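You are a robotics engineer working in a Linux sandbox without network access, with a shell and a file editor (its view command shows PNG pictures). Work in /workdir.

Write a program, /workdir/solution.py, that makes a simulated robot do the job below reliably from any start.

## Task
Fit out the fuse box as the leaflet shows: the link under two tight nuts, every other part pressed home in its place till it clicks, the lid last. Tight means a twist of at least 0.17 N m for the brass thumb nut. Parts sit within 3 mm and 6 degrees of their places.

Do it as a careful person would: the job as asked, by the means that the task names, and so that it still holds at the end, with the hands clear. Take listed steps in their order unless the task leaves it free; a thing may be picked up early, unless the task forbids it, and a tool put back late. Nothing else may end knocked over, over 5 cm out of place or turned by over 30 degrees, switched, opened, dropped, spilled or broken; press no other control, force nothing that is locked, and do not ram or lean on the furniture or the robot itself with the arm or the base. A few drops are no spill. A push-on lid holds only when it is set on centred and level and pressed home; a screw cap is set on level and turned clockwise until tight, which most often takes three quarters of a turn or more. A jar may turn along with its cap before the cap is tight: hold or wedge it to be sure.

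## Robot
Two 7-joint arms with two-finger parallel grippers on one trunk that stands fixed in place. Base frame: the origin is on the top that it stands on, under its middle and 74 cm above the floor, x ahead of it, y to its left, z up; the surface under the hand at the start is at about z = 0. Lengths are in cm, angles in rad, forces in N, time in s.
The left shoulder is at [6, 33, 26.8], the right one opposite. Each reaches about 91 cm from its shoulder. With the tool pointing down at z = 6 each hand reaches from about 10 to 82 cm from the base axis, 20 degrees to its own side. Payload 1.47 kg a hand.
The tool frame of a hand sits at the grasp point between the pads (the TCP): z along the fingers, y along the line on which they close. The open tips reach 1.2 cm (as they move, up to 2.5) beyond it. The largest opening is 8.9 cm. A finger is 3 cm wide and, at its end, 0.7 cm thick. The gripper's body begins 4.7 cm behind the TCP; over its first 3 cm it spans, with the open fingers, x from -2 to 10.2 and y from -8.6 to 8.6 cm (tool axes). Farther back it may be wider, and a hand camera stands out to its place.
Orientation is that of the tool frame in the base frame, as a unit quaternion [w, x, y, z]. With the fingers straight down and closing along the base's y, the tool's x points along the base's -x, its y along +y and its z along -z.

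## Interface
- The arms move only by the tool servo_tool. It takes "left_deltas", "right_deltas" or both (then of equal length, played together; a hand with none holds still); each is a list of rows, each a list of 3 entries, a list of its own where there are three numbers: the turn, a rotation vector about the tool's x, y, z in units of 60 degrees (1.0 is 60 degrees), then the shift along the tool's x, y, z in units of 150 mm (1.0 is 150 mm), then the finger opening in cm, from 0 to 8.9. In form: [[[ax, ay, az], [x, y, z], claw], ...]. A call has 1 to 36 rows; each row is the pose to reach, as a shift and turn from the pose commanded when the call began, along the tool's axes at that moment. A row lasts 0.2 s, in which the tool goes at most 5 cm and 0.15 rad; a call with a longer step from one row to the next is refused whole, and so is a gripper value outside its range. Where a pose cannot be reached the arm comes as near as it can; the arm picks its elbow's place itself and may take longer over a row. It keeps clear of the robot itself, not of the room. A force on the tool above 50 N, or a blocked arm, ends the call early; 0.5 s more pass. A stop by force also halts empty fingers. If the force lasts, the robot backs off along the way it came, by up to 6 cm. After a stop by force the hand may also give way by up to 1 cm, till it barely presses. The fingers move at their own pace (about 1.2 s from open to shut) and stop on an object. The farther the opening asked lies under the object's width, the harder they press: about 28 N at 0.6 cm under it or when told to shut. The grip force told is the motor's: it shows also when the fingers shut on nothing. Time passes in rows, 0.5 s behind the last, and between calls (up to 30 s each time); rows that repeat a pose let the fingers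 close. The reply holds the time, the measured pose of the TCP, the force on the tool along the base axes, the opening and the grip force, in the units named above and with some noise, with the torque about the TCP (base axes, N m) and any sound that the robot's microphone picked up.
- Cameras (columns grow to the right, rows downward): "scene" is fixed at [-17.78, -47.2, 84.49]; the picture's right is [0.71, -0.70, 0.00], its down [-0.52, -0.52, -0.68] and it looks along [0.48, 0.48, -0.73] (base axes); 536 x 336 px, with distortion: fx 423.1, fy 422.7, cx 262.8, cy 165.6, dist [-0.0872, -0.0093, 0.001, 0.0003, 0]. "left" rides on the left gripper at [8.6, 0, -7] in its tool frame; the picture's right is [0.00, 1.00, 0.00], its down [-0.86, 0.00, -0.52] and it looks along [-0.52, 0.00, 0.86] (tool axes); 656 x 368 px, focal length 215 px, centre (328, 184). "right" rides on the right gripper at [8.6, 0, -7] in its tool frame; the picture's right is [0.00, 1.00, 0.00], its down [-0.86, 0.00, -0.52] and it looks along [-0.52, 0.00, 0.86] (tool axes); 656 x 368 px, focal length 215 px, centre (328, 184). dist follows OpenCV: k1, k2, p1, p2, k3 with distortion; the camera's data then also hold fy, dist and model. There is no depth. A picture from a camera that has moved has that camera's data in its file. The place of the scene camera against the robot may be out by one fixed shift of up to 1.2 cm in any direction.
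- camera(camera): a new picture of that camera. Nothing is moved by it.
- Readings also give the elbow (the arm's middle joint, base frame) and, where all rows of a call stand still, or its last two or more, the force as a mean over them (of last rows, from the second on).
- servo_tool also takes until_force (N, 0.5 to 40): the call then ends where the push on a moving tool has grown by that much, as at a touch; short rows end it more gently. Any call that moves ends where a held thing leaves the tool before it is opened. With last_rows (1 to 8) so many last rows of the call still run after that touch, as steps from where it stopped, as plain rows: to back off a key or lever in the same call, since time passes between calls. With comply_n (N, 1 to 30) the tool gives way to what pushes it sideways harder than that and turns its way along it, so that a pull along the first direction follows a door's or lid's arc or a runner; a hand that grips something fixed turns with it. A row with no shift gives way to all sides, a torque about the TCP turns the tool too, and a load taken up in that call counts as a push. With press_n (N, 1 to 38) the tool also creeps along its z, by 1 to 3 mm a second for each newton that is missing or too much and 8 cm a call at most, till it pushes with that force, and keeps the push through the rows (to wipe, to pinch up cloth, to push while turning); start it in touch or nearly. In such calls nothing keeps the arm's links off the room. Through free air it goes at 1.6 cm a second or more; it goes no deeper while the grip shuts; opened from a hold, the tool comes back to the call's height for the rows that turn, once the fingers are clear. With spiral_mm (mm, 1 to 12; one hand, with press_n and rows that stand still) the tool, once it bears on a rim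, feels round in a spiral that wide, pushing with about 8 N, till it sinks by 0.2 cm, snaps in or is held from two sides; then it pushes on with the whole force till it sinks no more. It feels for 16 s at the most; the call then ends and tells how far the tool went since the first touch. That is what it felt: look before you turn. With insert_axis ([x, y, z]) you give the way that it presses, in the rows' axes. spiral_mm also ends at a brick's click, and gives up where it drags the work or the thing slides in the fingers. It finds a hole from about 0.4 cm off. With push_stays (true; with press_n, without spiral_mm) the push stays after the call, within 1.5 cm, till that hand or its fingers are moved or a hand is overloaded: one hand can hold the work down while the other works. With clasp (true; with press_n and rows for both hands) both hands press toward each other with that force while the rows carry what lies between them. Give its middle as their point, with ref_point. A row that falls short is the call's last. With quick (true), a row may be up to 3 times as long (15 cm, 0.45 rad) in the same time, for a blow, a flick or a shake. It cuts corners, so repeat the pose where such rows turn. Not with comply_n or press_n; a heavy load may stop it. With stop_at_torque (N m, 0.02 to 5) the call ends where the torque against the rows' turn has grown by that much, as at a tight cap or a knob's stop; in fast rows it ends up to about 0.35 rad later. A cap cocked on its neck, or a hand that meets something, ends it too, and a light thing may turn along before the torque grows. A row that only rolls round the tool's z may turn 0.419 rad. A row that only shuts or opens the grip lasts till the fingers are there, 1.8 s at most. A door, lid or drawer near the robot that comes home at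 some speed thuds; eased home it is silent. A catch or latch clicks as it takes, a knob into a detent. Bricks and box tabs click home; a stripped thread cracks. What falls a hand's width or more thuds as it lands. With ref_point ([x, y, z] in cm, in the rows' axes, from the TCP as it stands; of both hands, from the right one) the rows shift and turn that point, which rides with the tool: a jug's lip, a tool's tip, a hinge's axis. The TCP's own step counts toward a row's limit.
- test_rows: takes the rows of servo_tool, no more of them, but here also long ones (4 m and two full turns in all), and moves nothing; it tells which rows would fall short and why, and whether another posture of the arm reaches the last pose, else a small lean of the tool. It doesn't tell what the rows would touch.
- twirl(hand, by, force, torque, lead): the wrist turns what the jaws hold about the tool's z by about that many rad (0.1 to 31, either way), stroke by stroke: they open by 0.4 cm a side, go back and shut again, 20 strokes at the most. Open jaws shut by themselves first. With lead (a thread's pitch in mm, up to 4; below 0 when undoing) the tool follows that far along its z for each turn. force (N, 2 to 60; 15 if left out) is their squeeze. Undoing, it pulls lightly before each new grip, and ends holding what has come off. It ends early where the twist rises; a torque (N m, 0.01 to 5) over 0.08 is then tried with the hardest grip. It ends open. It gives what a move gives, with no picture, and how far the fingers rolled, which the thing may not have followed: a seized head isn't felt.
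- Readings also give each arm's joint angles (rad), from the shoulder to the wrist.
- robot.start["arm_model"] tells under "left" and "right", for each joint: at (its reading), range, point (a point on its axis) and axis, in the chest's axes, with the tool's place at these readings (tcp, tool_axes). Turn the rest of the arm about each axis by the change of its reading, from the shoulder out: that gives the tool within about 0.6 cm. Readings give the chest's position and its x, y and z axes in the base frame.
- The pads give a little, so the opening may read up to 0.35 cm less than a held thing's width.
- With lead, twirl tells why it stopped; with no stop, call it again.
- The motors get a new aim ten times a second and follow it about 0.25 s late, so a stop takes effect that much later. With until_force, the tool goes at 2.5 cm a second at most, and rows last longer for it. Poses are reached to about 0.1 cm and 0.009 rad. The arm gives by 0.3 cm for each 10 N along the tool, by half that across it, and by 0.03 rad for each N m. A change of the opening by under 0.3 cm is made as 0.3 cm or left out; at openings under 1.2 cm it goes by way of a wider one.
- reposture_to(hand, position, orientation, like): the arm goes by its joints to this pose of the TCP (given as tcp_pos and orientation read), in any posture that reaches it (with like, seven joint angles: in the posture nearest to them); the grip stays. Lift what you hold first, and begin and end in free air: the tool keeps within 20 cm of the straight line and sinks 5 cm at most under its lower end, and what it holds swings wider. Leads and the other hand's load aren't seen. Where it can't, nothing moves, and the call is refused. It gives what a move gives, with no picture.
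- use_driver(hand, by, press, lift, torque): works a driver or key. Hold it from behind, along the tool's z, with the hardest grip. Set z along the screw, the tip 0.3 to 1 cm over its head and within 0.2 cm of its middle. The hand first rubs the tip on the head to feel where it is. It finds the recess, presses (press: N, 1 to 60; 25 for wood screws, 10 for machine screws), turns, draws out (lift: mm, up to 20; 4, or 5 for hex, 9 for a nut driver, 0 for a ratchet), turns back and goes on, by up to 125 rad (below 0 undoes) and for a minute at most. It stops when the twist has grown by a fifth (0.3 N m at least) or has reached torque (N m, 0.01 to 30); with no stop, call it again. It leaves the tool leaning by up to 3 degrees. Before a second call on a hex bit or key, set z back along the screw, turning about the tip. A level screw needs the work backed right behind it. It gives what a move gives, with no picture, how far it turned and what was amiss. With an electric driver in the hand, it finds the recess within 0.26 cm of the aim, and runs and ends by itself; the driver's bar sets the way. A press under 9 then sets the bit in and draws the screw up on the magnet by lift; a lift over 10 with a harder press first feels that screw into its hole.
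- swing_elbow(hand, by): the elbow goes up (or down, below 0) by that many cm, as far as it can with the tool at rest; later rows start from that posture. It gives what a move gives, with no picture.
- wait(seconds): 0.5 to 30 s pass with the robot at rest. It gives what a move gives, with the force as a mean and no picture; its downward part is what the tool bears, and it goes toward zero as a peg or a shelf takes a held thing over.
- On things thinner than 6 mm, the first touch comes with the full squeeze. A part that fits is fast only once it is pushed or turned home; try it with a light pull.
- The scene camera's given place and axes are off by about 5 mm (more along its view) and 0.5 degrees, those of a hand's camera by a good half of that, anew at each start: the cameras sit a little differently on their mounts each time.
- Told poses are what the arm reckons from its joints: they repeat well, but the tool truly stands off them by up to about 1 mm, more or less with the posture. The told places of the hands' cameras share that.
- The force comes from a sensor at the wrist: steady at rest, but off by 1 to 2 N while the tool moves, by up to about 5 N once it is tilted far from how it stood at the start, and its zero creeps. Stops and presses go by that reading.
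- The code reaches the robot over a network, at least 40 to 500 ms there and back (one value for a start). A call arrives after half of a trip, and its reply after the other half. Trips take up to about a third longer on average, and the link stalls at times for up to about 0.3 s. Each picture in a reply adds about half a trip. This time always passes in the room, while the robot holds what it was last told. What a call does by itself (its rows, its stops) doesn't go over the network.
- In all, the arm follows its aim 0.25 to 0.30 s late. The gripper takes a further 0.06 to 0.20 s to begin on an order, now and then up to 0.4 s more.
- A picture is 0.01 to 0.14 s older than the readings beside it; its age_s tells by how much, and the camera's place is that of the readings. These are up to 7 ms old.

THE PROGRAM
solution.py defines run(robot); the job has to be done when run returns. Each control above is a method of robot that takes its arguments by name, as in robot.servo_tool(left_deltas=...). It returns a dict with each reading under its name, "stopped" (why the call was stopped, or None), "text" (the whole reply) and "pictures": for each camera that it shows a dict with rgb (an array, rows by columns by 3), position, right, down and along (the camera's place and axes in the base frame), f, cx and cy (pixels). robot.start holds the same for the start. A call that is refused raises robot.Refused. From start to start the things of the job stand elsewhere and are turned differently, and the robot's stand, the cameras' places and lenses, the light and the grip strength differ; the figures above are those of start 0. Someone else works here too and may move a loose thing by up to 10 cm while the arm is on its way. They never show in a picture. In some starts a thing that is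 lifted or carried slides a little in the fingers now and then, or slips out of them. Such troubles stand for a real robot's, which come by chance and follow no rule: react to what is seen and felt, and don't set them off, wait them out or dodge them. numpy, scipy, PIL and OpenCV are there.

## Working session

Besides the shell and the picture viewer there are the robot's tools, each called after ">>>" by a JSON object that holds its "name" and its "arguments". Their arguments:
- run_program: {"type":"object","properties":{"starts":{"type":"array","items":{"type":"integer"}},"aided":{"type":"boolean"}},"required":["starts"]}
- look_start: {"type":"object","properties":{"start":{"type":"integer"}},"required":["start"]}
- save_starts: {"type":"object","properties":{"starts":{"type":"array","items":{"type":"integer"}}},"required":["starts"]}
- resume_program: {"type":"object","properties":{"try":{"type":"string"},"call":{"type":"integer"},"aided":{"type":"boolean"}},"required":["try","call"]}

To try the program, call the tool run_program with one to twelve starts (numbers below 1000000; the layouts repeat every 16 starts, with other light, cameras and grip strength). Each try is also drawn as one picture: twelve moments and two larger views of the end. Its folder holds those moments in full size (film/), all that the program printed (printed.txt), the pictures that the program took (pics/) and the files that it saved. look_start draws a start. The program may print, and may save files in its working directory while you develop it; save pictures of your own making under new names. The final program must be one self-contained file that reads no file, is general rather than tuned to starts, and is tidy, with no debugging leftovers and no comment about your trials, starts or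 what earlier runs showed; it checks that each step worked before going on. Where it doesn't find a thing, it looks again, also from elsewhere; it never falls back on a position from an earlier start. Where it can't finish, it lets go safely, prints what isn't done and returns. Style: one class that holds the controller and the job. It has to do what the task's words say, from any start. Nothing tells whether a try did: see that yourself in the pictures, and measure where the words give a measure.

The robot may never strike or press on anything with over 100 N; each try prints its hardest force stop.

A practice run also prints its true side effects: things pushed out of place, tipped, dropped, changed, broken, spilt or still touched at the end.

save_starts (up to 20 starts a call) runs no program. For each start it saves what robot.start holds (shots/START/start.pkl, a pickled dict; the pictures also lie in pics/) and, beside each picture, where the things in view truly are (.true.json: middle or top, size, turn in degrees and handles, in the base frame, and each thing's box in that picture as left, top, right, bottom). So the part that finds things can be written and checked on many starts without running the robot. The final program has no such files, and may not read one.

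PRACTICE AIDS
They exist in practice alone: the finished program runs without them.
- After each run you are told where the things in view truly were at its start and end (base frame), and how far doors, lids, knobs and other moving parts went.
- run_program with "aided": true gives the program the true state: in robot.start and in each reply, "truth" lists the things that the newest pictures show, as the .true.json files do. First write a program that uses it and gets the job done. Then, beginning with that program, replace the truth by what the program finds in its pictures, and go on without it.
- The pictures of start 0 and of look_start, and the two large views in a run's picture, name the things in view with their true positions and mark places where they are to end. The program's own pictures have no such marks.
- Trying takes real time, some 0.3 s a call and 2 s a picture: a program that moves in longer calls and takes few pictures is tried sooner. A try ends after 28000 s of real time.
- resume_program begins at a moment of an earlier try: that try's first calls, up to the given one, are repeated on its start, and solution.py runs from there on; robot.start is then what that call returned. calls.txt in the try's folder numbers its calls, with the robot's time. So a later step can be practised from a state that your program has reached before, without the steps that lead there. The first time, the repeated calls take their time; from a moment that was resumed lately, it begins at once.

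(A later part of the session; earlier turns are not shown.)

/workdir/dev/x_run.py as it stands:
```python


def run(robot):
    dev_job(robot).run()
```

```bash
cd /workdir; cat src/f_look.py
```

```text
    # ---- looking

    def view_from(self, hand, target, most_strain=3.0):
        """A picture from that tool pose, or None if the hand can't get there."""
        angles = self.reach(hand, target)
        if angles is None or strain(angles) > most_strain:
            return None
        try:
            self.travel(hand, target)
        except NoWay:
            return None
        return self.picture(hand)

    def view_of(self, hand, spot, distance, yaws, slants=(25, 40)):
        """A picture of a spot from the first of these sides that the hand can see it from, or None."""
        screens = self.fixtures + ROBOT_SOLIDS + self.hand_model(OTHER[hand])
        screens = [solid for solid in screens if clearance(spot[None], [solid])[0] > 0]
        for most_strain, farther, slant, yaw in itertools.product((0.8, 3.0), (0, 7), slants, yaws):
            target = looking_at(spot, distance + farther, yaw, slant)
            if not hidden(spot[None], (target @ CAMERA)[:3, 3], screens)[0]:
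                view = self.view_from(hand, target, most_strain)
                if view is not None:
                    return view
        return None

    def find_box(self):
        views = []
        for x, y, slant in ((34, 20, 18), (32, 34, 10), (30, 14, 30)):
            for hand in HANDS:
                view = self.view_from(hand, looking_at((x, y * SIDE[hand], 0), 38, 0, slant))
                views += [view] if view else []
            self.box = locate_box(views) if views else None
            if self.box is not None:
                return views
        raise Setback("the fuse box isn't to be seen")

    def find_fixtures(self, views):
        """Place the box, the wall, the racks and the leaflet among the things to keep clear of."""
        self.fixtures, self.markings = moved(BOX_SOLIDS + [WALL], self.box), moved(BOX_MARKINGS, self.box)
        self.racks = []
        for model, usual in RACKS:
            frame = locate_fixture(model, self.box @ usual, views, self.scenery(), (7, 8))
            self.racks.append(SimpleNamespace(shape=model, pose=frame))
            solids = moved(model.solids, frame)
            self.fixtures += solids[:1]
            self.markings += solids[1:]
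        model, usual = LEAFLET
        self.fixtures += moved([LEAFLET_STAND], locate_fixture(model, self.box @ usual, views, self.scenery(), (5, 15)))

    def calibrate(self):
        """Look at the box from all sides to learn its place and how each camera sits on its hand."""
        views = []
        for hand in HANDS:
            self.park(OTHER[hand])
            for yaw, slant, distance in ((0, 20, 27), (0, 25, 18), (90, 25, 18), (180, 25, 18), (270, 20, 19),
                                         (180, 8, 22)):
                view = self.view_from(hand, self.box @ looking_at((0, 0, FLOOR), distance, yaw * SIDE[hand], slant))
                views += [view] if view else []
        for reach in (1.12, 0.48):
            sightings = [measure_slots(view, self.box, reach) for view in views]
            counts = [sum(len(slots) for view, (slots, _) in zip(views, sightings) if view.hand == hand) for hand in HANDS]
            if min(counts) < 30:
                raise Setback("too few of the box's slots are seen to calibrate the cameras")
            self.box, self.mount, self.bias, miss = solve_mounts(views, sightings, self.box)
        self.aim = dict.fromkeys(HANDS)
        if miss > 0.5:
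            raise Setback("the pictures of the box don't agree")
        return views

    def overview(self, spots, distance=30, yaws=(0, 180, 90, 270)):
        """Pictures from above some spots on the table."""
        views = []
        for hand in sorted(HANDS, key=self.is_parked):
            mine = [spot for spot in spots if nearest_hand(spot) == hand]
            if mine:
                self.park(OTHER[hand])
            views += [self.view_of(hand, np.array([x, y, 1.0]), distance, yaws[::1 if x > 20 else -1], (15, 30))
                      for x, y in mine]
        return [view for view in views if view]

    def table_spots(self, offset=0.0):
        x, y = self.box[:2, 3]
        return [(spot_x, y + side + offset) for side in (-38, -13, 13, 38) for spot_x in (x + 14, x - 6, 12)]

    def missing(self):
        """The kinds still to be fitted whose places aren't known."""
        kinds = [step.kind for step in self.todo if step not in self.threaded]
        for thing in self.loose + [held for held in self.held.values() if held]:
            if thing.kind in kinds:
                kinds.remove(thing.kind)
        return kinds

    def spot_things(self, views, spot=None, reach=0.0):
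        """Add what the views show of the missing things, all over the table or within reach of a spot."""
        x, y = self.box[:2, 3]
        grid = (level_grid(shift((x + 33) / 2, y), (x + 39) / 2, 55, 0.4) if spot is None
                else level_grid(shift(*spot[:2]), reach, reach, 0.4))
        if self.missing() and len(views) > 1:
            found = detect(views, self.scenery(), self.racks, self.missing(), grid, self.loose + self.seated, self.mistakes)
            self.note("spotted", [(thing.kind, thing.middle.round(1).tolist(), round(thing.merit, 2)) for thing in found] if len(found) < 4 else len(found), "missing", len(self.missing()) - len(found))
            self.loose += found

    def survey(self):
        """Get to know the bench: the box, the cameras, the fixtures and the loose things."""
        views = self.find_box()
        self.find_fixtures(views)
        views = self.calibrate()[::2] + self.overview(self.table_spots())
        self.find_fixtures(views)
        self.spot_things(views)
        self.note("survey", self.box[:3, 3], "missing", self.missing())
        return True

    def search(self, kind, attempt):
        """Look for what is missing: first about where it was last, then all over and from other sides."""
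        spot, self.last_seen = self.last_seen, None
        distance = 37 if kind == "lid" else 26
        if spot is not None and self.missing():
            x, y = spot[:2]
            self.spot_things(self.overview([(x + dx, y + dy) for dx, dy in ((0, -7), (-5, 7), (5, 7))], distance), spot, 26)
        if self.missing():
            yaws = (0, 180, 90, 270) if attempt % 2 else (90, 270, 0, 180)
            self.spot_things(self.overview(self.table_spots(6 * (attempt % 3 - 1)), distance, yaws))
        if not any(thing.kind == kind for thing in self.loose):
            self.mistakes = []
            raise Setback(f"no {kind} is to be seen")

    def review(self, target, views):
        """Fit a thing and its neighbours anew to close views; gives the thing as it is now."""
        for thing in [other for other in self.loose if other is not target and other.kind != "lid"
                      and np.linalg.norm(other.middle - target.middle) < 7]:
            if all(sees(view, thing.middle + 0.5 * Z, self.scenery(thing)) for view in views):
                fresh = examine(thing.kind, views, self.scenery(thing), thing.middle, reach=0.6, guesses=[thing.pose])
                if fresh.merit > CLEAR:
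                    self.loose[self.loose.index(thing)] = fresh
        self.loose.remove(target)
        kinds = [kind for kind in PALE if any(step.kind == kind for step in self.todo)] if target.kind in PALE else [target.kind]
        fits = [examine(kind, views, self.scenery(), target.middle, guesses=[target.pose] * (kind == target.kind))
                for kind in kinds]
        if max(thing.merit for thing in fits) < 1.25 * CLEAR:
            grid = level_grid(shift(*target.middle[:2]), 7, 7, 0.4)
            fits += detect(views, self.scenery(), [], [target.kind], grid, self.loose + self.seated, self.mistakes)
        fresh = max(fits, key=lambda thing: thing.merit)
        latest = np.prod(Fitter(fresh.shape, views[-1:], self.scenery(), fresh.middle).merits(fresh.pose))
        self.note("review", target.kind, fresh.kind, fresh.merit, latest, fresh.middle, fresh.pose[2, :3])
        if min(fresh.merit, 1.4 * latest) < (FAINT if fresh.kind in (*PALE, "lid") else CLEAR):
            self.last_seen = target.middle
            self.mistakes.append(target)
            raise Setback(f"the {target.kind} isn't where it was seen")
        if fresh.kind != target.kind:
            self.loose = [thing for thing in self.loose if thing.kind != fresh.kind] + [fresh]
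            raise Setback(f"what looked like the {target.kind} is the {fresh.kind}")
        if fresh.kind == "nut" and abs(fresh.pose[2, 2]) > 0.7 and shows_collar(views, fresh.pose):
            fresh.pose = fresh.pose @ NUT_OVER
        fresh.reviewed = True
        self.loose.append(fresh)
        self.spot_things(views, fresh.middle, 7)
        return fresh

    def inspect(self, thing):
        """Take a close look at a thing from two sides."""
        hand = nearest_hand(thing.middle)
        self.park(OTHER[hand])
        views = [self.view_of(hand, thing.middle, 17 + thing.shape.size.max() / 2, yaws)
                 for yaws in ((90, 45, 135, 0), (270, 225, 315, 180))]
        thing.reviewed = True
        if all(views):
            self.review(thing, views)

    def side_view(self, hand):
        """A picture by the other hand of what a hand holds, taken across the sight of its own camera, or None."""
        tool, model = self.tool(hand), self.held[hand].shape
        spot = place(tool @ self.held[hand].pose, (0, 0, model.size[2] - 0.4)) - min(2.5, model.size[0] / 2) * tool[:3, 0]
        yaws = sorted(heading(tool) + np.array([90, -90, 125, -125, 160, -160, 60, -60]),
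                      key=lambda yaw: -np.cos(np.radians(yaw - 70 * SIDE[hand])))
        return self.view_of(OTHER[hand], spot, 18 + model.size.max() / 2, yaws, (60, 68, 50))

    def measure_held(self, hand, side_view):
        """Learn from a hand's own camera and a side view how its part sits between the pads."""
        held, tool = self.held[hand], self.tool(hand)
        views = [self.picture(hand), side_view]
        for view in views:
            view.open[:] = 1
        frame = tool @ held.pose
        known = self.scenery() + [solid for each in HANDS for solid in self.hand_model(each)[:8]]
        fitter = Fitter(held.shape, views, known, place(frame, held.shape.middle))
        along, across, down = tool[:3, :3].T
        may_roll = held.shape.round and held.use == "pass"
        shifts = [np.r_[way, 0, 0, 0] for way in (0.2 * along, 0.04 * across, 0.2 * down)]
        turns = [np.r_[0, 0, 0, way] for way in [0.07 * across] + [0.12 * frame[:3, 2]] * may_roll]
        freedom = np.array(shifts + turns)
        found = max((fitter.refine(frame, freedom * scale, 3) for scale in (0.5, 1, 2, 2)), key=first)[1]
        if held.use == "pass":
            rolls = range(-84, 85, 12) if may_roll else held.shape.rolls
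            found = max((fitter.refine(found @ turn(Z, roll), freedom * 0.4) for roll in rolls), key=first)[1]
        change = inverse(tool @ shift(*held.middle)) @ found @ inverse(held.pose) @ shift(*held.middle)
        self.note("held", held.kind, fitter.score(found), fitter.score(frame), fitter.merits(found), change[:3, 3], np.degrees(rotation_vector(change)), self.robot.near(shift(*place(found, held.shape.middle)), tool, place(found, held.shape.middle)))
        self.dump("held", hand, held, views, known, tool)
        if np.prod(fitter.merits(found)) > 0.1:
            held.pose = inverse(tool) @ found
```

```bash
cd /workdir; sed -n 1,290p src/g_work.py
```

```text
    # ---- picking up

    def failures_at(self, thing):
        return [failed for failed in self.failed_grasps if np.linalg.norm(failed[1][:3, 3] - thing.middle) < 4]

    def in_rack(self, thing):
        return any(clearance(place(inverse(rack.pose), thing.middle)[None] * (1, 1, 0), [rack.shape.hull])[0] < 0
                   for rack in self.racks)

    def plan_grasp(self, thing, step=None, hands=HANDS, near=None, without=()):
        """The best grasp of a thing for a step (without one: only to move it), or None.

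        A grasp near to a given tool pose is preferred, and those that have failed are shunned.
        """
        pins_hidden = thing.kind == "flasher" and thing.pose[2, 2] < -0.8
        if pins_hidden and self.in_rack(thing):
            thing.pose, pins_hidden = axes(thing.pose[:3, 2], self.racks[1].pose[:3, 0], thing.pose[:3, 3]), False
        solids, best = self.obstacles(thing, *without), None
        failed = self.failures_at(thing)
        bulks = {hand: self.parked_bulk(OTHER[hand]) for hand in hands}
        setting = {hand: self.best_seat(hand, step, top_grip(thing.shape))[0] if step else np.inf for hand in HANDS}
        for grasp in grasps(thing, solids + KEEP_OUT):
            if best is not None and grasp.cost + 0.3 > best.cost:
                break
            for hand in () if pins_hidden and grasp.use == "set" else hands:
                onward = {"set": setting[hand], "pass": setting[OTHER[hand]], "move": 0.0}[grasp.use]
                cost = grasp.cost + min(onward, MOVING) + abs(thing.middle[1] - 33 * SIDE[hand]) / 60
                for other, tool in failed:
                    alike = (np.abs(np.diag(tool[:3, :3].T @ grasp.tool[:3, :3])) > 0.97).all()
                    cost += 2 * alike + (other == hand) * (0.5 + 2 * within(grasp.tool, tool, 1.5, 10))
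                cost += 0.7 * (near is not None and not within(grasp.tool, near, 3.0, 25.0))
                for back in (0, 7):
                    if cost < (best.cost if best else np.inf):
                        angles = self.posture(hand, grasp.tool @ shift(z=-back))
                        things, own = (-1, -1) if angles is None else self.arm_room(
                            hand, angles, body_spheres(grasp.opening), solids, bulks[hand])
                        cost += np.inf if things < 0.2 or own < 0.3 else 1.5 * max(0.0, 2.5 - own) + strain(angles)
                if cost < (best.cost if best else np.inf):
                    use = grasp.use if onward < MOVING else "move"
                    best = SimpleNamespace(**{**vars(grasp), "cost": cost, "hand": hand, "use": use})
        return best

    def best_grasp(self, things, step=None):
        """The cheapest grasp of any of the things, with that thing; None if there is none."""
        plans = [(self.plan_grasp(thing, step), thing) for thing in things]
        return min((plan for plan in plans if plan[0]), key=lambda plan: plan[0].cost, default=None)

    def on_box(self, thing):
        x, y, z = place(inverse(self.box), thing.middle)
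        return abs(x) < 8 and abs(y) < 11 and z > 3.3

    def fetch(self, step):
        """Pick up a thing for a step, or else make room for that; what has fallen onto the box goes first."""
        things = ([thing for thing in self.loose if self.on_box(thing)][:1]
                  or [thing for thing in self.loose if thing.kind == step.kind])
        step = step if things[0].kind == step.kind else None
        grasp, thing = self.best_grasp(things, step) or (None, things[0])
        if grasp and grasp.cost < AWKWARD and len(self.failures_at(thing)) < 3:
            return self.pick(grasp, thing, step)
        if not thing.reviewed:
            return self.inspect(thing)
        near = [other for other in self.loose if other is not thing and len(self.failures_at(other)) < 3
                and clearance(thing.middle[None], moved([other.shape.hull], other.pose))[0] < 4.5]
        neighbour = near and self.plan_grasp(thing, without=near) and self.best_grasp(near)
        if neighbour:
            return self.pick(*neighbour)
        drag = self.plan_drag(thing)
        if drag:
            return self.drag(thing, *drag)
        if grasp:
            return self.pick(grasp, thing, step)
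        self.loose.remove(thing)
        self.last_seen = thing.middle
        raise Setback(f"the {thing.kind} lies where it can't be got at")

    def pick(self, grasp, thing, step=None):
        """Take a thing after a close look."""
        hand = grasp.hand
        self.park(OTHER[hand])
        self.failed_grasps.append((hand, grasp.tool))
        self.grip(hand, WIDE if thing.kind == "lid" else grasp.opening)
        view = self.view_of(hand, thing.middle, 27 if thing.kind == "lid" else 16,
                            heading(grasp.tool) + np.array([90, -90, 135, -135, 180, 55, -55]))
        views = [view] if view else []
        for _ in range(3):
            hover = grasp.tool @ shift(z=-7)
            self.travel(hand, hover)
            views = views[-2:] + [self.picture(hand)]
            self.failed_grasps.pop()
            thing = self.review(thing, views)
            grasp = self.plan_grasp(thing, step, [hand], grasp.tool)
            if grasp is None:
                raise Setback(f"the {hand} hand can't grip the {thing.kind}")
            self.failed_grasps.append((hand, grasp.tool))
            if within(grasp.tool @ shift(z=-7), hover, 3.0, 25.0):
                break
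        self.note("grasp", thing.kind, hand, grasp.use, grasp.cost, grasp.opening, grasp.tool[:3, 3], grasp.tool[:3, 2])
        self.claw[hand] = grasp.opening
        self.travel(hand, grasp.tool @ shift(z=-7))
        self.move(hand, grasp.tool @ shift(z=-3.2), 2.0, until_force=12)
        self.move(hand, grasp.tool, 0.5, until_force=7)
        planned = top_grip(thing.shape) if thing.kind == "nut" and grasp.use == "set" else grasp.grip
        self.loose.remove(thing)
        self.last_seen = thing.middle
        self.mistakes += [thing] * int(thing.merit < CLEAR)
        self.take(hand, thing, planned, grasp.width, grasp.use)
        self.follow(hand, line(grasp.tool, shift(z=2) @ grasp.tool, 0.7) + line(shift(z=2) @ grasp.tool, hover, 3.0))
        self.failed_grasps.pop()

    def take(self, hand, thing, grip, width, use):
        """Close the fingers on a thing; the pads centre and square it."""
        self.grip(hand, max(0.0, width - 1.2))
        self.note("closed", self.opening(hand), self.force(hand), self.readings[hand + "_gripper_force"])
        if abs(self.opening(hand) - width) > 0.35:
            raise Setback(f"the {thing.kind} isn't between the pads of the {hand} hand")
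        miss = place(inverse(self.tool(hand)), thing.middle) - place(inverse(grip), thing.shape.middle)
        self.held[hand] = Held(thing.kind, shift(*miss * (1, 0, 1)) @ inverse(grip), self.opening(hand), use)

    def let_go(self, hand, slack, back):
        """Open the fingers a little and draw back along them."""
        self.held[hand] = None
        self.grip(hand, min(WIDE, self.opening(hand) + slack))
        self.glide(hand, self.tool(hand) @ shift(z=-back), 1.5)

    def drag_ways(self, thing, solids):
        """The shifts that would bring a thing more into the open, the best first."""
        cloud = place(thing.pose, thing.shape.faces[:, :3])
        cloud = cloud[cloud[:, 2] > min(cloud[:, 2].min() + 0.7, thing.middle[2])]
        bars = [solid for solid in solids + ROBOT_SOLIDS if solid.corners[:, 2].max() > cloud[:, 2].min()]
        towers = [solid for solid in solids + KEEP_OUT if solid.corners[:, 2].max() > 12]

        def room(way):
            goal = (thing.middle + way)[None]
            return min(4.0, clearance(goal, bars)[0], clearance(goal + 3.1 * Z, towers)[0] / 3)

        least, ways = min(0.0, clearance(cloud, bars).min()) - 0.15, []
        for angle in range(0, 360, 15):
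            for way in np.outer(np.arange(0.5, 7.1, 0.5), turn(Z, angle)[:3, 0]):
                if clearance(cloud + way, bars).min() < least:
                    break
                if np.linalg.norm(way) > 1.2 and room(way) > room(0 * way) + 0.3:
                    ways.append(way)
        return sorted(ways, key=lambda way: 0.1 * np.linalg.norm(way) - room(way))

    def plan_drag(self, thing):
        """A hand, its pose on a thing's top and the shift that draws the thing into the open; or None.

        The fingers go toward the highest and hindmost edge, where they stay in touch if the thing tips off a ledge.
        """
        solids = self.obstacles(thing)
        ways = self.drag_ways(thing, solids)[:40:2]
        if not ways:
            return None
        body = place(thing.pose, thing.shape.solids[0].corners)
        edge = np.average(body, axis=0, weights=np.exp(body @ (8 * Z - 2 * unit(ways[0]))))
        hands = sorted(HANDS, key=lambda hand: hand != nearest_hand(thing.middle))
        for pitch, share, hand, yaw in itertools.product((0, 22, -22, 35, -35, 50), (0.6, 0), hands, range(0, 360, 30)):
            top = np.r_[(share * edge + (1 - share) * body.mean(0))[:2], body[:, 2].max()]
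            tool = upright(top, yaw, pitch) @ shift(-np.sign(pitch) * PAD, 0, -tip_reach(0.0))
            bulk = self.parked_bulk(OTHER[hand])
            if all(self.reach(hand, shift(z=up) @ tool, least, bulk) is not None for up, least in ((1, 0.0), (6, 1.5))):
                for way in ways:
                    if (all(hand_room(shift(*part) @ tool, (0.0,), solids) > 0.05 for part in np.linspace(0 * way, way, 5))
                            and self.reach(hand, shift(*way + Z) @ tool, 0.0, bulk) is not None):
                        return hand, tool, way
        return None

    def drag(self, thing, hand, tool, way):
        """Draw a thing that can't be gripped into the open, with the shut fingers resting on it."""
        self.note("drag", thing.kind, thing.middle, hand, way, tool[:3, 2])
        self.failed_grasps, self.last_seen = [], thing.middle
        self.park(OTHER[hand])
        self.grip(hand, 0.0)
        self.travel(hand, shift(z=6) @ tool)
        self.loose.remove(thing)
        self.move(hand, shift(z=1.2) @ tool, 2.0, until_force=8)
        push = max(0.0, self.force(hand)[2]) + 5
        self.glide(hand, shift(z=-0.8) @ tool, 0.1, until_force=3)
        self.press(hand, push, 5, comply_n=9)
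        self.glide(hand, shift(*way) @ self.tool(hand), 0.12, press_n=push, comply_n=12, insert_axis=(-tool[2, :3]).tolist())
        self.aim[hand] = None
        self.note("dragged", self.tool(hand)[:3, 3] - tool[:3, 3], self.force(hand), self.readings["stopped"])
        self.last_seen = self.tool(hand)[:3, 3]
        self.move(hand, shift(z=5) @ self.tool(hand))

    def free_spots(self, model):
        """Spots on the table for laying a part down, the best first."""
        spots = level_grid(shift(32, self.box[1, 3], 0.4), 18, 40, 2.0).reshape(-1, 3)
        room = clearance(spots, self.obstacles() + ROBOT_SOLIDS) - np.linalg.norm(model.size[:2]) / 2
        costs = (np.hypot(spots[:, 0] - 24, spots[:, 1] - np.clip(spots[:, 1], -12, 12)) + 12 * np.maximum(0, 5.5 - room)
                 + 5 * np.maximum(0, 27 - np.hypot(spots[:, 0] - 6, np.abs(spots[:, 1]) - 33)))
        return spots[np.argsort(costs)[:40]] * (1, 1, 0)

    def laying_poses(self, hand):
        """Tool poses that bring what a hand holds onto a free spot, turned so that it's easier to take."""
        held, bulk = self.held[hand], self.parked_bulk(OTHER[hand])
        fingers = hand_spheres(round(min(WIDE, held.width + 1.2), 1))
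        spots = self.free_spots(held.shape)
        for _, pitch in laying_pitches(held.kind, inverse(held.pose))[:6]:
            tool = upright((0, 0, 0), 0, pitch)
            spheres = carried(tool, fingers)
            lowest = min(place(tool @ held.pose, held.shape.faces[:, :3])[:, 2].min() + 0.15,
                         (spheres[:, 2] - spheres[:, 3]).min() - 0.08)
            tool = shift(*-place(tool, held.middle)[:2], -lowest) @ tool
            for spot, yaw in itertools.product(spots, range(0, 360, 45)):
                laid = shift(*spot) @ turn(Z, yaw) @ tool
                postures = (self.reach(hand, frame, margin, bulk) for frame, margin in (
                    (shift(z=1.2) @ laid, 0.1), (shift(z=7) @ laid, 1.0), (shift(z=2) @ laid @ shift(z=-6), 0.5)))
                if all(angles is not None and strain(angles) < 0.3 for angles in postures):
                    yield laid

    def put_aside(self, hand):
        """Lay what a hand holds on a free spot of the table."""
        held = self.held[hand]
        self.park(OTHER[hand])
        for tool in itertools.islice(self.laying_poses(hand), 0, 30, 5):
            with contextlib.suppress(NoWay):
                self.travel(hand, shift(z=7) @ tool)
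                self.move(hand, shift(z=1.2) @ tool, 2.0)
                break
        else:
            raise Setback(f"there is no free spot for the {held.kind}")
        self.glide(hand, tool, 0.25, until_force=4)
        frame = self.tool(hand) @ held.pose
        rest = levelled(held.shape, frame)
        self.note("aside", held.kind, frame[:3, 3], tool[:3, 2], gap(frame, rest))
        self.loose.append(Thing(held.kind, rest))
        self.let_go(hand, 1.2, 6)

    # ---- passing a part to the other hand

    def meeting(self, giver):
        """Where the hands can meet: the part's pose, and the taking hand's grip on it."""
        taker, held = OTHER[giver], self.held[giver]
        grip = inverse(held.pose)
        turns = taking_spins(held.shape, grip, self.opening(giver) + 0.1) or (0, 180)
        inward = axes(grip[:3, 2] + Z, Z - grip[:3, 2])
        spots = [(x, y, z) for z in (10, 13, 17) for x in (21, 25) for y in (0, 6, -6)]
        bulks = {hand: self.parked_bulk(OTHER[hand]) for hand in HANDS}
        for spot, tilt, lean, spin in itertools.product(spots, (30, 45), (0, 15, -15), turns):
            frame = shift(*spot) @ turn(Y, tilt) @ turn(X, lean) @ axes(-Z, Y * SIDE[giver]) @ inverse(inward)
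            take = top_grip(held.shape, spin)
            postures = (self.reach(hand, frame @ tool @ shift(z=-back), 2.0, bulks[hand])
                        for hand, tool in ((giver, grip), (taker, take)) for back in (0, 9))
            if all(angles is not None and strain(angles) < 0.2 for angles in postures):
                return frame, take
        raise Setback(f"the hands can't meet to pass the {held.kind}")

    def hand_over(self, giver):
        taker, held = OTHER[giver], self.held[giver]
        self.park(taker)
        frame, grip = self.meeting(giver)
        self.travel(giver, frame @ inverse(held.pose))
        self.grip(taker, hold_width(held.shape) + 1.3)
        self.travel(taker, frame @ grip @ shift(z=-9))
        self.measure_held(giver, self.picture(taker))
        if gap(frame, self.tool(giver) @ held.pose)[1] > 20:
            raise Setback(f"the {held.kind} sits turned in the {giver} hand")
        frame = self.tool(giver) @ held.pose
        self.move(taker, frame @ grip @ shift(z=-2.5), 2.0)
        self.move(taker, frame @ grip, 0.5, until_force=6)
        self.take(taker, Thing(held.kind, frame), grip, hold_width(held.shape), "set")
        self.let_go(giver, 1.2, 6)

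    # ---- setting parts in

    def best_seat(self, hand, step, grip):
        """The cost for a hand of setting in a part with that grip, and the seat turned the better way round."""
        options, bulk = [(np.inf, None)], self.parked_bulk(OTHER[hand])
        for spin in (0, 180):
            seat = self.box @ step.seat @ turn(Z, spin)
            postures = [self.reach(hand, shift(z=up) @ seat @ grip, -9, bulk) for up in (0, 5)]
            if all(angles is not None for angles in postures):
                options.append((strain(postures[0]) + abs(postures[0][6]) / 10, seat))
        return min(options, key=first)

    def hover_over(self, hand, step, height):
        """Bring the held part over its place; gives its seat, turned as it will go in."""
        held = self.held[hand]
        seat = self.best_seat(hand, step, inverse(held.pose))[1]
        if seat is None:
            raise Setback(f"the {hand} hand can't reach the place of the {held.kind}")
        self.park(OTHER[hand])
        self.travel(hand, shift(z=height) @ seat @ inverse(held.pose))
        view = self.side_view(hand) if held.kind != "nut" else None
        if view:
            self.measure_held(hand, view)
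        return seat

    def height(self, hand, seat):
```

```bash
cd /workdir; sed -n 291,570p src/g_work.py
```

```text
        """How far the held part stands over its seat."""
        return (self.tool(hand) @ self.held[hand].pose)[2, 3] - seat[2, 3]

    def lower(self, hand, seat, height, force, step=0.2):
        self.glide(hand, shift(z=height) @ seat @ inverse(self.held[hand].pose), step, until_force=force)
        self.note("lower", force, self.height(hand, seat), self.force(hand), self.readings.get("heard"), str(self.readings["stopped"])[:17])
        return self.height(hand, seat)

    def press(self, hand, force, rows=8, **options):
        """Push straight down with a force; the hand gives way to the sides, so that pins don't jam."""
        self.aim[hand] = None
        self.stand(hand, rows, press_n=force, insert_axis=(-self.tool(hand)[2, :3]).tolist(),
                   **(options or {"comply_n": 1.5}))
        self.note("press", force, options, self.tool(hand)[:3, 3], self.force(hand), self.readings.get("heard"))

    def ease_off(self, hand):
        self.press(hand, 1, 6, comply_n=1)

    def feel_for_hole(self, hand, seat, height, force):
        """Start anew from over the seat and feel round for the opening; gives the height that the part gets to."""
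        self.ease_off(hand)
        self.move(hand, shift(z=0.6) @ self.tool(hand))
        self.lower(hand, seat, height + 0.6, 6)
        self.lower(hand, seat, height - 0.4, 3)
        self.press(hand, force, 2, spiral_mm=5)
        self.note("spiral", self.height(hand, seat), self.readings["stopped"])
        return self.height(hand, seat)

    def plug_in(self, hand, step):
        """Find the socket with the part's pins, and push the part home till it clicks."""
        seat = self.hover_over(hand, step, 5.0 if step.kind == "lid" else 3.0)
        self.clicked = False
        self.lower(hand, seat, 1.8, 6, 0.7)
        self.lower(hand, seat, 0.6, 5)
        height = self.height(hand, seat)
        if height < 1.6:
            self.press(hand, 14, 6)
            height = self.height(hand, seat)
        self.note("gate", height)
        if height > 1.6 or height > 0.78 and self.feel_for_hole(hand, seat, 1.1, 12) > 0.8:
            self.ease_off(hand)
            self.last_seen = seat[:3, 3]
            raise Setback(f"the {step.kind} doesn't go into its place")
        if not self.clicked:
            self.press(hand, 28)
        self.ease_off(hand)
        self.note("pressed", self.height(hand, seat), self.clicked)
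        self.let_go(hand, 0.7, 4)
        if not self.clicked:
            self.push_home(hand, step, seat)

    def push_home(self, hand, step, seat):
        """Push on the top of a part that stands in its socket, with the fingers shut."""
        top = axes(-Z, self.tool(hand)[:3, 0], seat[:3, 3] + tip_reach(0.0) * Z)
        self.last_seen = seat[:3, 3]
        self.grip(hand, 0.0)
        self.move(hand, shift(z=1.5) @ top)
        self.glide(hand, top, 0.2, until_force=5)
        self.press(hand, 36, 12)
        self.note("pushed", self.tool(hand)[2, 3] - top[2, 3], self.clicked)
        self.glide(hand, shift(z=5) @ self.tool(hand))
        if not self.clicked:
            raise Setback(f"the {step.kind} didn't click home")

    def is_caught(self, hand):
        """Whether a stud stops the held part both ways when it's pushed gently to the sides."""
        start = self.tool(hand)
        for side in (1, -1):
            free = self.glide(hand, start @ shift(0.7 * side), 0.12, until_force=3.5)
            self.note("wiggle", free, (inverse(start) @ self.tool(hand))[:3, 3], self.force(hand))
            self.glide(hand, start, 0.3)
            if free:
                return False
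        return True

    def slip_on(self, hand, step, rest):
        """Lower a part over the studs till it rests at that height over its seat; gives the seat."""
        seat = self.hover_over(hand, step, 3.3)
        self.lower(hand, seat, 2.1, 5, 0.7)
        height = self.lower(hand, seat, rest - 0.6, 4)
        if height > rest + 0.25:
            self.feel_for_hole(hand, seat, height, 6)
            self.ease_off(hand)
        if self.height(hand, seat) > rest + 0.6 or not self.is_caught(hand):
            self.held[hand].setbacks += 1
            raise Setback(f"the {step.kind} doesn't slip onto its stud")
        return seat

    def lay_link(self, hand, step):
        self.slip_on(hand, step, 0.0)
        self.let_go(hand, 0.8, 5)

    def screw_on(self, hand, step):
        """Slip a nut onto its stud and spin it down for as long as it stands over the link's body."""
        seat = self.slip_on(hand, step, 0.55)
        self.held[hand], self.threaded[step] = None, hand
        self.grip(hand, NUT + 0.8)
        self.move(hand, shift(*seat[:2, 3], seat[2, 3] + 2.5) @ axes(-Z, self.tool(hand)[:3, 0]), 0.5)
        self.aim[hand] = None
        self.call("twirl", hand=hand, by=14.5, force=15)
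        self.note("twirl", self.tool(hand)[:3, 3], self.opening(hand), self.readings["text"][-60:].replace("\n", " "))
        self.grip(hand, NUT + 0.9)
        self.move(hand, shift(z=2.5) @ self.tool(hand))

    def turning_cost(self, hand, tool):
        """How awkward it is for a hand to swing to and fro about an upright tool pose."""
        postures = [self.reach(hand, tool @ turn(Z, angle), -9, self.parked_bulk(OTHER[hand])) for angle in (SWING, -SWING)]
        return sum(9.0 if angles is None else abs(angles[6]) for angles in postures)

    def tighten(self, hand, step):
        """Turn a nut home in short strokes, with the pads set off so that they miss the link's body."""
        top = (self.box @ step.seat)[:3, 3]
        away = unit(top - place(self.box, (*np.mean(STUDS, axis=0), top[2])))
        frames = [axes(-Z, sign * away, away + tip_reach(NUT) * Z) for sign in (1, -1)]
        start = min(frames, key=lambda frame: self.turning_cost(hand, shift(*top) @ frame))

        def at(angle, height=-1.0):
            return shift(*top) @ turn(Z, angle) @ shift(z=height) @ start

        def twist():
            """The torque on the hand about the stud."""
            return self.readings[hand + "_moment"][2] + np.cross(self.tool(hand)[:3, 3] - top, self.force(hand))[2] / 100

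        def centre():
            """Shut pads stand evenly about the stud, which tells where it truly is."""
            tool = self.tool(hand)
            top[:] += 0.4 * tool[:3, 1] * (tool[:3, 1] @ (tool[:3, 3] - top))

        def lost(what):
            del self.threaded[step]
            self.last_seen = top
            return Setback(what)

        def stroke(swing, torque=None):
            """Grip anew and turn from that angle to its opposite; tells whether the twist rose to that torque."""
            now = np.degrees(rotation_vector(self.commanded(hand) @ inverse(start))[2])
            path = [self.commanded(hand)] + [at(angle) for angle in np.linspace(now, swing, 10)[1:]] + [at(swing)]
            if not self.follow(hand, path, [NUT + 0.8] * 10 + [NUT - 1.2]):
                raise Setback("the fingers have met something beside the nut")
            if abs(self.opening(hand) - NUT) > 0.4:
                raise lost("the nut isn't on its stud")
            centre()
            options = {"stop_at_torque": max(0.05, torque - (twist() - zero))} if torque else {}
            free = self.follow(hand, [at(angle) for angle in np.linspace(swing, -swing, 12)[1:]], **options)
            self.note("stroke", swing, torque, options, free, twist() - zero, self.force(hand), top - (self.box @ step.seat)[:3, 3])
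            if free:
                centre()
            return not free

        def holds():
            """Pull the nut tight as far as the pads carry; tells whether it then stands up to more than is asked."""
            stroke(SWING / 2)
            return stroke(SWING / 2, TIGHT)

        self.park(OTHER[hand])
        self.claw[hand] = NUT + 0.9
        self.travel(hand, at(0, 4.0))
        self.move(hand, at(0, 1.8))
        if not self.glide(hand, at(0), 0.4, until_force=6):
            raise lost("the fingers don't get down beside the nut")
        self.stand(hand, 4)
        zero = twist()
        if not any(stroke(SWING, 0.17) and holds() for _ in range(48)):
            raise Setback("the nut doesn't get tight")
        stroke(SWING / 2)
        self.grip(hand, NUT + 0.8)
        self.move(hand, at(0, 1.2))
        self.grip(hand, 0.0)
        self.glide(hand, at(0, -0.5), 0.15, until_force=4)
        proud = self.tool(hand)[2, 3] - tip_reach(0.0) - top[2]
        self.note("top", proud)
        self.move(hand, at(0, 5.0))
        if proud > 0.2:
            raise Setback("the nut has jammed above the link")

    # ---- the steps in their order

    def take_stock(self, step):
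        """Tells whether a nut that was thought loose stands on its stud, so that only turning it is left."""
        seat = self.box @ step.seat
        for thing in self.loose:
            if thing.kind == step.kind == "nut" and thing.pose[2, 2] < -0.9 and np.linalg.norm(
                    (thing.pose[:3, 3] - seat[:3, 3]) / (0.35, 0.35, 0.9)) < 1:
                self.loose.remove(thing)
                self.threaded[step] = min(HANDS, key=lambda hand: self.best_seat(hand, step, top_grip(thing.shape))[0])
                return True
        return False

    def advance(self, step):
        """Make the next move toward a step; tells whether the step is done."""
        hand = next((hand for hand in HANDS if self.held[hand]), None)
        if step in self.threaded:
            self.tighten(self.threaded[step], step)
            return True
        if hand is None:
            if self.last_seen is not None or not any(thing.kind == step.kind for thing in self.loose):
                self.search(step.kind, self.setbacks)
            if not self.take_stock(step):
                self.fetch(step)
        elif self.held[hand].use == "move" or self.held[hand].kind != step.kind or self.held[hand].setbacks > 1:
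            self.put_aside(hand)
        elif self.held[hand].use == "pass":
            self.hand_over(hand)
        elif step.kind == "nut":
            self.screw_on(hand, step)
        else:
            (self.lay_link if step.kind == "link" else self.plug_in)(hand, step)
            return True
        return False

    def recover(self):
        """After a setback, draw the empty hands back from things and lift what is held."""
        for hand in sorted(HANDS, key=lambda hand: self.held[hand] is not None):
            self.aim[hand] = None
            tool = self.tool(hand)
            low = room_left(carried(tool, self.load_spheres(hand)), self.obstacles() + [TABLE]) < 3
            if self.held[hand]:
                self.held[hand].setbacks += 1
                if low:
                    self.glide(hand, shift(z=4) @ tool, 1.0)
            elif low or gap(tool, self.tool(OTHER[hand]))[0] < 8:
                self.grip(hand, min(WIDE, self.opening(hand) + 0.8 * (self.opening(hand) > self.claw[hand] + 0.2)))
                self.glide(hand, tool @ shift(z=-6), 1.5)

    def try_to(self, action, *arguments):
        """The result of an action; None after a setback, from which the hands have then drawn back."""
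        try:
            return action(*arguments)
        except Exception as setback:
            self.note("SETBACK", setback if isinstance(setback, Setback) else __import__("traceback").format_exc())
            self.setbacks += 1
            with contextlib.suppress(Setback):
                self.recover()
        return None

    def fit(self, step):
        """Do one step of the leaflet, unless setbacks keep coming."""
        self.setbacks = 0
        for _ in range(36):
            if self.try_to(self.advance, step):
                self.seated.append(Thing(step.kind, self.box @ step.seat))
                self.todo.remove(step)
                self.last_seen = None
                self.save()
                return
            if self.setbacks > 9:
                return

    def set_down(self, hand):
        """Lower what a hand holds till it touches something, and let go."""
        self.glide(hand, shift(z=-self.tool(hand)[2, 3]) @ self.tool(hand), 0.5, until_force=4)
        self.let_go(hand, 1.2, 6)

    def finish(self):
        """Lay down what is still held, take the hands away and tell what isn't done."""
        for hand in HANDS * 3:
            if self.held[hand]:
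                self.try_to(self.put_aside, hand)
        for hand in HANDS:
            if self.held[hand]:
                self.try_to(self.set_down, hand)
        for hand in HANDS * 2:
            self.try_to(self.park, hand)
        print("Not done: " + ", ".join(step.kind for step in self.todo) + "." if self.todo else "All is fitted.")

    def run(self):
        if any(self.try_to(self.survey) for _ in range(3)):
            self.save()
            self.work()
        self.finish()

    def work(self):
        """Go through the leaflet; a step that fails gets a second turn at the end of its group."""
        for group in LEAFLET_STEPS:
            for step in group * 2:
                if step in self.todo:
                    self.fit(step)
            if any(step in self.todo for step in group):
                return
```

```bash
cd /workdir; ./mk dev/x_dev.py dev/x_run.py
```

```text
2329 solution.py
```

>>> {"name": "run_program", "arguments": {"starts": [97,98,99,100,101,102,103,104,105,109,111,114], "aided": true}}

```text
start 97: the simulator could not run this start; take another

start 98: the program ran to its end; ended at 2645 s after 1108 calls; force stops 0; side effects: none; picture: runs/043_start98/film.png
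truly, at the start (base frame, cm): copper link middle [41.3, 33.7, 0.8], turned -180.0 degrees; brass thumb nut middle [29.8, 28.8, 0.8], turned 61.0 degrees; brass thumb nut middle [24.8, 56.4, 0.8], turned -26.0 degrees; brown relay middle [41.3, 0.9, 2.2], turned 103.0 degrees; white relay middle [40.1, 25.3, 2.2], turned 88.0 degrees; round flasher middle [36.9, -34.4, 1.4], turned -93.0 degrees; black relay middle [50.2, 0.1, 1.4], turned -65.0 degrees; purple relay middle [20.3, -8.9, 1.4], turned -140.0 degrees; red fuse middle [17.0, -20.7, 0.5], turned 34.0 degrees; yellow fuse middle [50.3, -7.9, 0.5], turned 89.0 degrees; green fuse middle [35.7, -25.5, 0.5], turned -140.0 degrees; orange fuse middle [47.9, -36.4, 0.5], turned -92.0 degrees; green fuse middle [48.6, 14.5, 0.5], turned -23.0 degrees; orange fuse middle [21.2, 4.5, 0.5], turned -56.0 degrees; yellow fuse middle [50.0, -13.4, 0.5], turned 74.0 degrees; red fuse middle [60.3, -26.0, 0.5], turned 143.0 degrees
truly, at the end (base frame, cm): copper link middle [32.9, 5.7, 5.4], turned -90.0 degrees; brass thumb nut middle [30.4, 5.6, 5.6], turned 140.0 degrees; brass thumb nut middle [35.4, 5.6, 5.6], turned 107.0 degrees; brown relay middle [39.8, 21.0, 4.4], turned -90.0 degrees; white relay middle [39.8, 17.0, 4.4], turned -90.0 degrees; round flasher middle [39.7, 13.0, 4.5], turned 87.0 degrees; black relay middle [39.8, 9.0, 4.4], turned -90.0 degrees; purple relay middle [39.8, 5.0, 4.4], turned 90.0 degrees; red fuse middle [30.5, 12.2, 4.1], turned -90.0 degrees; yellow fuse middle [30.5, 14.6, 4.1], turned -90.0 degrees; green fuse middle [35.3, 17.0, 4.1], turned -90.0 degrees; blue fuse middle [35.3, 14.6, 4.1], turned -90.0 degrees; orange fuse middle [35.2, 12.2, 4.1], turned -90.0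 degrees; green fuse middle [30.4, 21.8, 4.1], turned -90.0 degrees; orange fuse middle [30.5, 19.4, 4.1], turned 90.0 degrees; yellow fuse middle [35.3, 19.4, 4.1], turned -90.0 degrees
All is fitted.

start 99: the program did not end by itself; ended at 103 s after 56 calls; force stops 0; side effects: none; picture: runs/043_start99/film.png
truly, at the start (base frame, cm): copper link middle [14.6, 21.2, 0.8], turned -102.0 degrees; brass thumb nut middle [32.6, 33.0, 0.8], turned 77.0 degrees; brass thumb nut middle [14.2, 29.7, 0.8], turned -92.0 degrees; brown relay middle [33.6, -1.7, 1.4], turned 65.0 degrees; white relay middle [48.6, 15.7, 1.4], turned -51.0 degrees; round flasher middle [53.3, -24.3, 1.4], turned -72.0 degrees; black relay middle [22.8, -13.9, 1.4], turned 65.0 degrees; purple relay middle [57.3, -14.4, 1.4], turned -102.0 degrees; red fuse middle [38.8, -17.7, 0.5], turned -20.0 degrees; yellow fuse middle [29.2, -29.5, 0.5], turned -60.0 degrees; green fuse middle [8.5, -10.8, 0.5], turned 94.0 degrees; blue fuse middle [18.6, 3.8, 0.5], turned 114.0 degrees; orange fuse middle [38.2, -27.9, 0.5], turned -82.0 degrees; green fuse middle [25.3, 6.7, 1.0], turned 180.0 degrees; orange fuse middle [10.9, 4.8, 0.5], turned -7.0 degrees; yellow fuse middle [21.6, 25.5, 0.5], turned -76.0 degrees
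truly, at the end (base frame, cm): copper link middle [14.6, 21.2, 0.8], turned -102.0 degrees; brass thumb nut middle [32.6, 33.0, 0.8], turned 77.0 degrees; brass thumb nut middle [14.2, 29.7, 0.8], turned -92.0 degrees; brown relay middle [33.6, -1.7, 1.4], turned 65.0 degrees; white relay middle [48.6, 15.7, 1.4], turned -51.0 degrees; round flasher middle [53.3, -24.3, 1.4], turned -72.0 degrees; black relay middle [22.8, -13.9, 1.4], turned 65.0 degrees; purple relay middle [57.3, -14.4, 1.4], turned -102.0 degrees; red fuse middle [38.8, -17.7, 0.5], turned -20.0 degrees; yellow fuse middle [29.2, -29.5, 0.5], turned -60.0 degrees; green fuse middle [8.5, -10.8, 0.5], turned 94.0 degrees; blue fuse middle [18.6, 3.8, 0.5], turned 114.0 degrees; orange fuse middle [38.2, -27.9, 0.5], turned -82.0 degrees; green fuse middle [25.3, 6.7, 1.0], turned 180.0 degrees; orange fuse middle [10.9, 4.8, 0.5], turned -7.0 degrees; yellow fuse middle [21.6, 25.5, 0.5], turned -76.0 degrees

start 100: the simulator could not run this start; take another

start 101: the simulator could not run this start; take another

start 102: the simulator could not run this start; take another

start 103: the program ran to its end; ended at 2252 s after 1079 calls; force stops 0; side effects: none; picture: runs/043_start103/film.png
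truly, at the start (base frame, cm): copper link middle [23.8, 11.5, 0.8], turned 169.0 degrees; brass thumb nut middle [14.1, 56.4, 0.8], turned -7.0 degrees; brass thumb nut middle [8.2, 47.3, 0.8], turned -143.0 degrees; white relay middle [48.8, 20.8, 1.4], turned 133.0 degrees; round flasher middle [54.0, -2.3, 1.4], turned 8.0 degrees; black relay middle [29.0, 9.3, 1.8], turned -92.0 degrees; purple relay middle [40.2, -12.5, 1.4], turned 93.0 degrees; red fuse middle [27.2, -18.0, 0.5], turned 169.0 degrees; green fuse middle [63.9, -11.8, 0.5], turned -52.0 degrees; blue fuse middle [35.7, 10.3, 1.3], turned -76.0 degrees; orange fuse middle [39.8, -21.3, 0.5], turned 40.0 degrees; green fuse middle [17.8, 1.8, 0.5], turned -81.0 degrees; orange fuse middle [14.3, 15.9, 0.5], turned -179.0 degrees; yellow fuse middle [38.3, -2.1, 0.5], turned -23.0 degrees; red fuse middle [31.2, 6.1, 0.5], turned 179.0 degrees; blue fuse middle [31.1, -24.6, 0.5], turned -39.0 degrees
truly, at the end (base frame, cm): copper link middle [33.0, 15.6, 5.4], turned -90.0 degrees; brass thumb nut middle [35.4, 15.6, 5.6], turned 80.0 degrees; brass thumb nut middle [30.4, 15.6, 5.6], turned -44.0 degrees; brown relay middle [39.7, 31.0, 4.4], turned 90.0 degrees; white relay middle [39.8, 27.0, 4.4], turned -90.0 degrees; round flasher middle [39.7, 23.0, 4.5], turned 89.0 degrees; black relay middle [39.8, 19.0, 4.4], turned -90.0 degrees; purple relay middle [39.8, 15.0, 4.4], turned 90.0 degrees; yellow fuse middle [30.5, 24.6, 4.1], turned -90.0 degrees; green fuse middle [35.3, 27.0, 4.1], turned -90.0 degrees; blue fuse middle [30.5, 19.8, 4.1], turned 90.0 degrees; orange fuse middle [35.3, 22.2, 4.1], turned -90.0 degrees; green fuse middle [30.5, 31.8, 4.1], turned 90.0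 degrees; orange fuse middle [30.5, 29.4, 4.1], turned 90.0 degrees; yellow fuse middle [35.3, 29.4, 4.1], turned -90.0 degrees; red fuse middle [30.4, 22.2, 4.1], turned -90.0 degrees
All is fitted.

start 104: the simulator could not run this start; take another

start 105: the program ran to its end; ended at 2704 s after 1213 calls; force stops 0; side effects: none; picture: runs/043_start105/film.png
truly, at the start (base frame, cm): copper link middle [27.4, 53.5, 0.8], turned 110.0 degrees; brass thumb nut middle [18.6, 29.7, 0.8], turned 28.0 degrees; brass thumb nut middle [16.7, 19.8, 0.8], turned 75.0 degrees; brown relay middle [39.2, -20.6, 1.4], turned 93.0 degrees; white relay middle [53.9, -19.3, 1.4], turned -65.0 degrees; round flasher middle [46.7, 2.5, 1.4], turned 52.0 degrees; black relay middle [48.1, 17.2, 1.4], turned 81.0 degrees; purple relay middle [42.4, -5.8, 1.8], turned -90.0 degrees; red fuse middle [35.4, -4.1, 1.3], turned -100.0 degrees; yellow fuse middle [36.9, -9.5, 0.5], turned 136.0 degrees; green fuse middle [31.4, -8.2, 0.5], turned 95.0 degrees; blue fuse middle [56.7, -27.0, 0.5], turned 50.0 degrees; orange fuse middle [8.2, -12.0, 0.5], turned 96.0 degrees; green fuse middle [17.9, 0.6, 0.5], turned 70.0 degrees; orange fuse middle [24.9, -33.6, 0.5], turned 118.0 degrees; yellow fuse middle [40.2, -36.4, 0.5], turned 84.0 degrees
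truly, at the end (base frame, cm): copper link middle [33.0, 0.7, 5.4], turned -90.0 degrees; brass thumb nut middle [30.4, 0.6, 5.6], turned 141.0 degrees; brass thumb nut middle [35.4, 0.6, 5.6], turned 77.0 degrees; brown relay middle [39.8, 16.0, 4.4], turned 90.0 degrees; white relay middle [39.7, 12.0, 4.4], turned 90.0 degrees; round flasher middle [39.7, 8.0, 4.5], turned -90.0 degrees; black relay middle [39.8, 4.0, 4.4], turned -90.0 degrees; purple relay middle [39.8, 0.0, 4.4], turned 90.0 degrees; red fuse middle [30.5, 7.2, 4.1], turned 90.0 degrees; yellow fuse middle [30.5, 9.6, 4.1], turned -90.0 degrees; green fuse middle [30.5, 16.8, 4.1], turned -90.0 degrees; blue fuse middle [35.3, 9.6, 4.1], turned -90.0 degrees; orange fuse middle [30.4, 14.4, 4.1], turned -90.0 degrees; green fuse middle [35.3, 12.0, 4.1], turned -90.0 degrees; orange fuse middle [35.3, 7.2, 4.1], turned 90.0 degrees; yellow fuse middle [35.3, 14.4, 4.1], turned -90.0 degrees
All is fitted.

start 109: the simulator could not run this start; take another

start 111: the simulator could not run this start; take another

start 114: the simulator could not run this start; take another
```

```bash
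cd /workdir; ls -d runs/043*; for s in 97 99 100 101 114; do echo "== $s"; ls runs/043_start$s 2>/dev/null | head -20; tail -5 runs/043_start$s/printed.txt 2>/dev/null; tail -3 runs/043_start$s/log.txt 2>/dev/null | cut -c1-200; tail -3 runs/043_start$s/calls.txt 2>/dev/null | cut -c1-200; done; free -m; df -h /workdir /tmp; du -sh runs
```

```text
runs/043_start100
runs/043_start101
runs/043_start102
runs/043_start103
runs/043_start104
runs/043_start105
runs/043_start109
runs/043_start111
runs/043_start114
runs/043_start97
runs/043_start98
runs/043_start99
== 97
calls.pkl
log.txt
pics
printed.txt
solution.py
views.pkl
== 99
calls.pkl
calls.txt
film
film.png
log.txt
pics
printed.txt
solution.py
views.pkl
54 95.3 s camera
55 103.2 s reposture_to
56 103.3 s camera
== 100
calls.pkl
log.txt
pics
printed.txt
solution.py
views.pkl
== 101
calls.pkl
log.txt
pics
printed.txt
solution.py
views.pkl
== 114
calls.pkl
log.txt
pics
printed.txt
solution.py
views.pkl
               total        used        free      shared  buff/cache   available
Mem:            3984         370        3428          13         418        3613
Swap:              0           0           0
Filesystem      Size  Used Avail Use% Mounted on
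/dev/vda        252G  6.2G   76G   8% /
/dev/vda        252G  6.2G   76G   8% /
4.5G	runs
```

```bash
cd /workdir; for s in 97 99 100 101 102 104 109 111 114; do echo "$s pics $(ls runs/043_start$s/pics | wc -l) last $(ls runs/043_start$s/pics | tail -1) $(stat -c %y runs/043_start$s/calls.pkl | cut -c12-19) log $(wc -l < runs/043_start$s/log.txt)"; done; dmesg 2>/dev/null | tail -20; cat dev/rv.py
```

```text
97 pics 52 last 079_left.png 07:36:22 log 0
99 pics 54 last 070_left.png 07:35:55 log 0
100 pics 54 last 073_left.png 07:36:09 log 0
101 pics 54 last 073_left.png 07:36:01 log 0
102 pics 54 last 072_left.png 07:36:00 log 0
104 pics 54 last 071_left.png 07:36:30 log 0
109 pics 52 last 066_left.png 07:36:18 log 0
111 pics 54 last 071_left.png 07:36:16 log 0
114 pics 54 last 072_left.png 07:36:19 log 0
from ds import *
def unpickle_all(path):
    out=[]
    with open(path,'rb') as f:
        while True:
            try: out.append(pickle.load(f))
            except EOFError: return out
def rundir(r):
    return sorted(glob.glob(f'/workdir/runs/{r}*'))[0]
def views(r):
    d=rundir(r); pics=[(f,json.load(open(f))) for f in sorted(glob.glob(d+'/pics/*.json')) if 'true' not in f and '/000_' not in f and 'scene' not in f]
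    out=[]; k=0
    for m in unpickle_all(d+'/views.pkl'):
        while k<len(pics) and np.abs(np.array(pics[k][1]['position'])-m['told'][:3,3]).max()>0.011: k+=1
        if k>=len(pics): break
        m['rgb']=np.ascontiguousarray(cv2.imread(pics[k][0][:-5]+'.png')[...,::-1]); m['file']=pics[k][0][:-5]+'.png'; k+=1
        v=fat(m); v.tone=v.rgb/v.white; out.append(v)
    return out
def state(r,n=None):
    fs=sorted(glob.glob(rundir(r)+'/state_*.pkl')); f=fs[-1] if n is None else [f for f in fs if int(f[-8:-4])<=n][-1]
    from mock import Mock
    j=FuseBoxJob(Mock(0)); d=pickle.load(open(f,'rb')); allsteps=[s for g in LEAFLET_STEPS for s in g]
    for k in('loose','seated','mistakes'): d[k]=[Thing(*t) for t in d[k]]
    d['held']={h:t and Held(*t) for h,t in d['held'].items()}; d['todo']=[allsteps[i] for i in d['todo']]
    d.pop("last_station",0); vars(j).update(d); j.note=lambda *a: print(*a); j.dump=lambda *a:0; j.save=lambda:0
    return j
def save(name,im): cv2.imwrite(f'/workdir/v/{name}.png',np.ascontiguousarray(im[...,::-1]))
```

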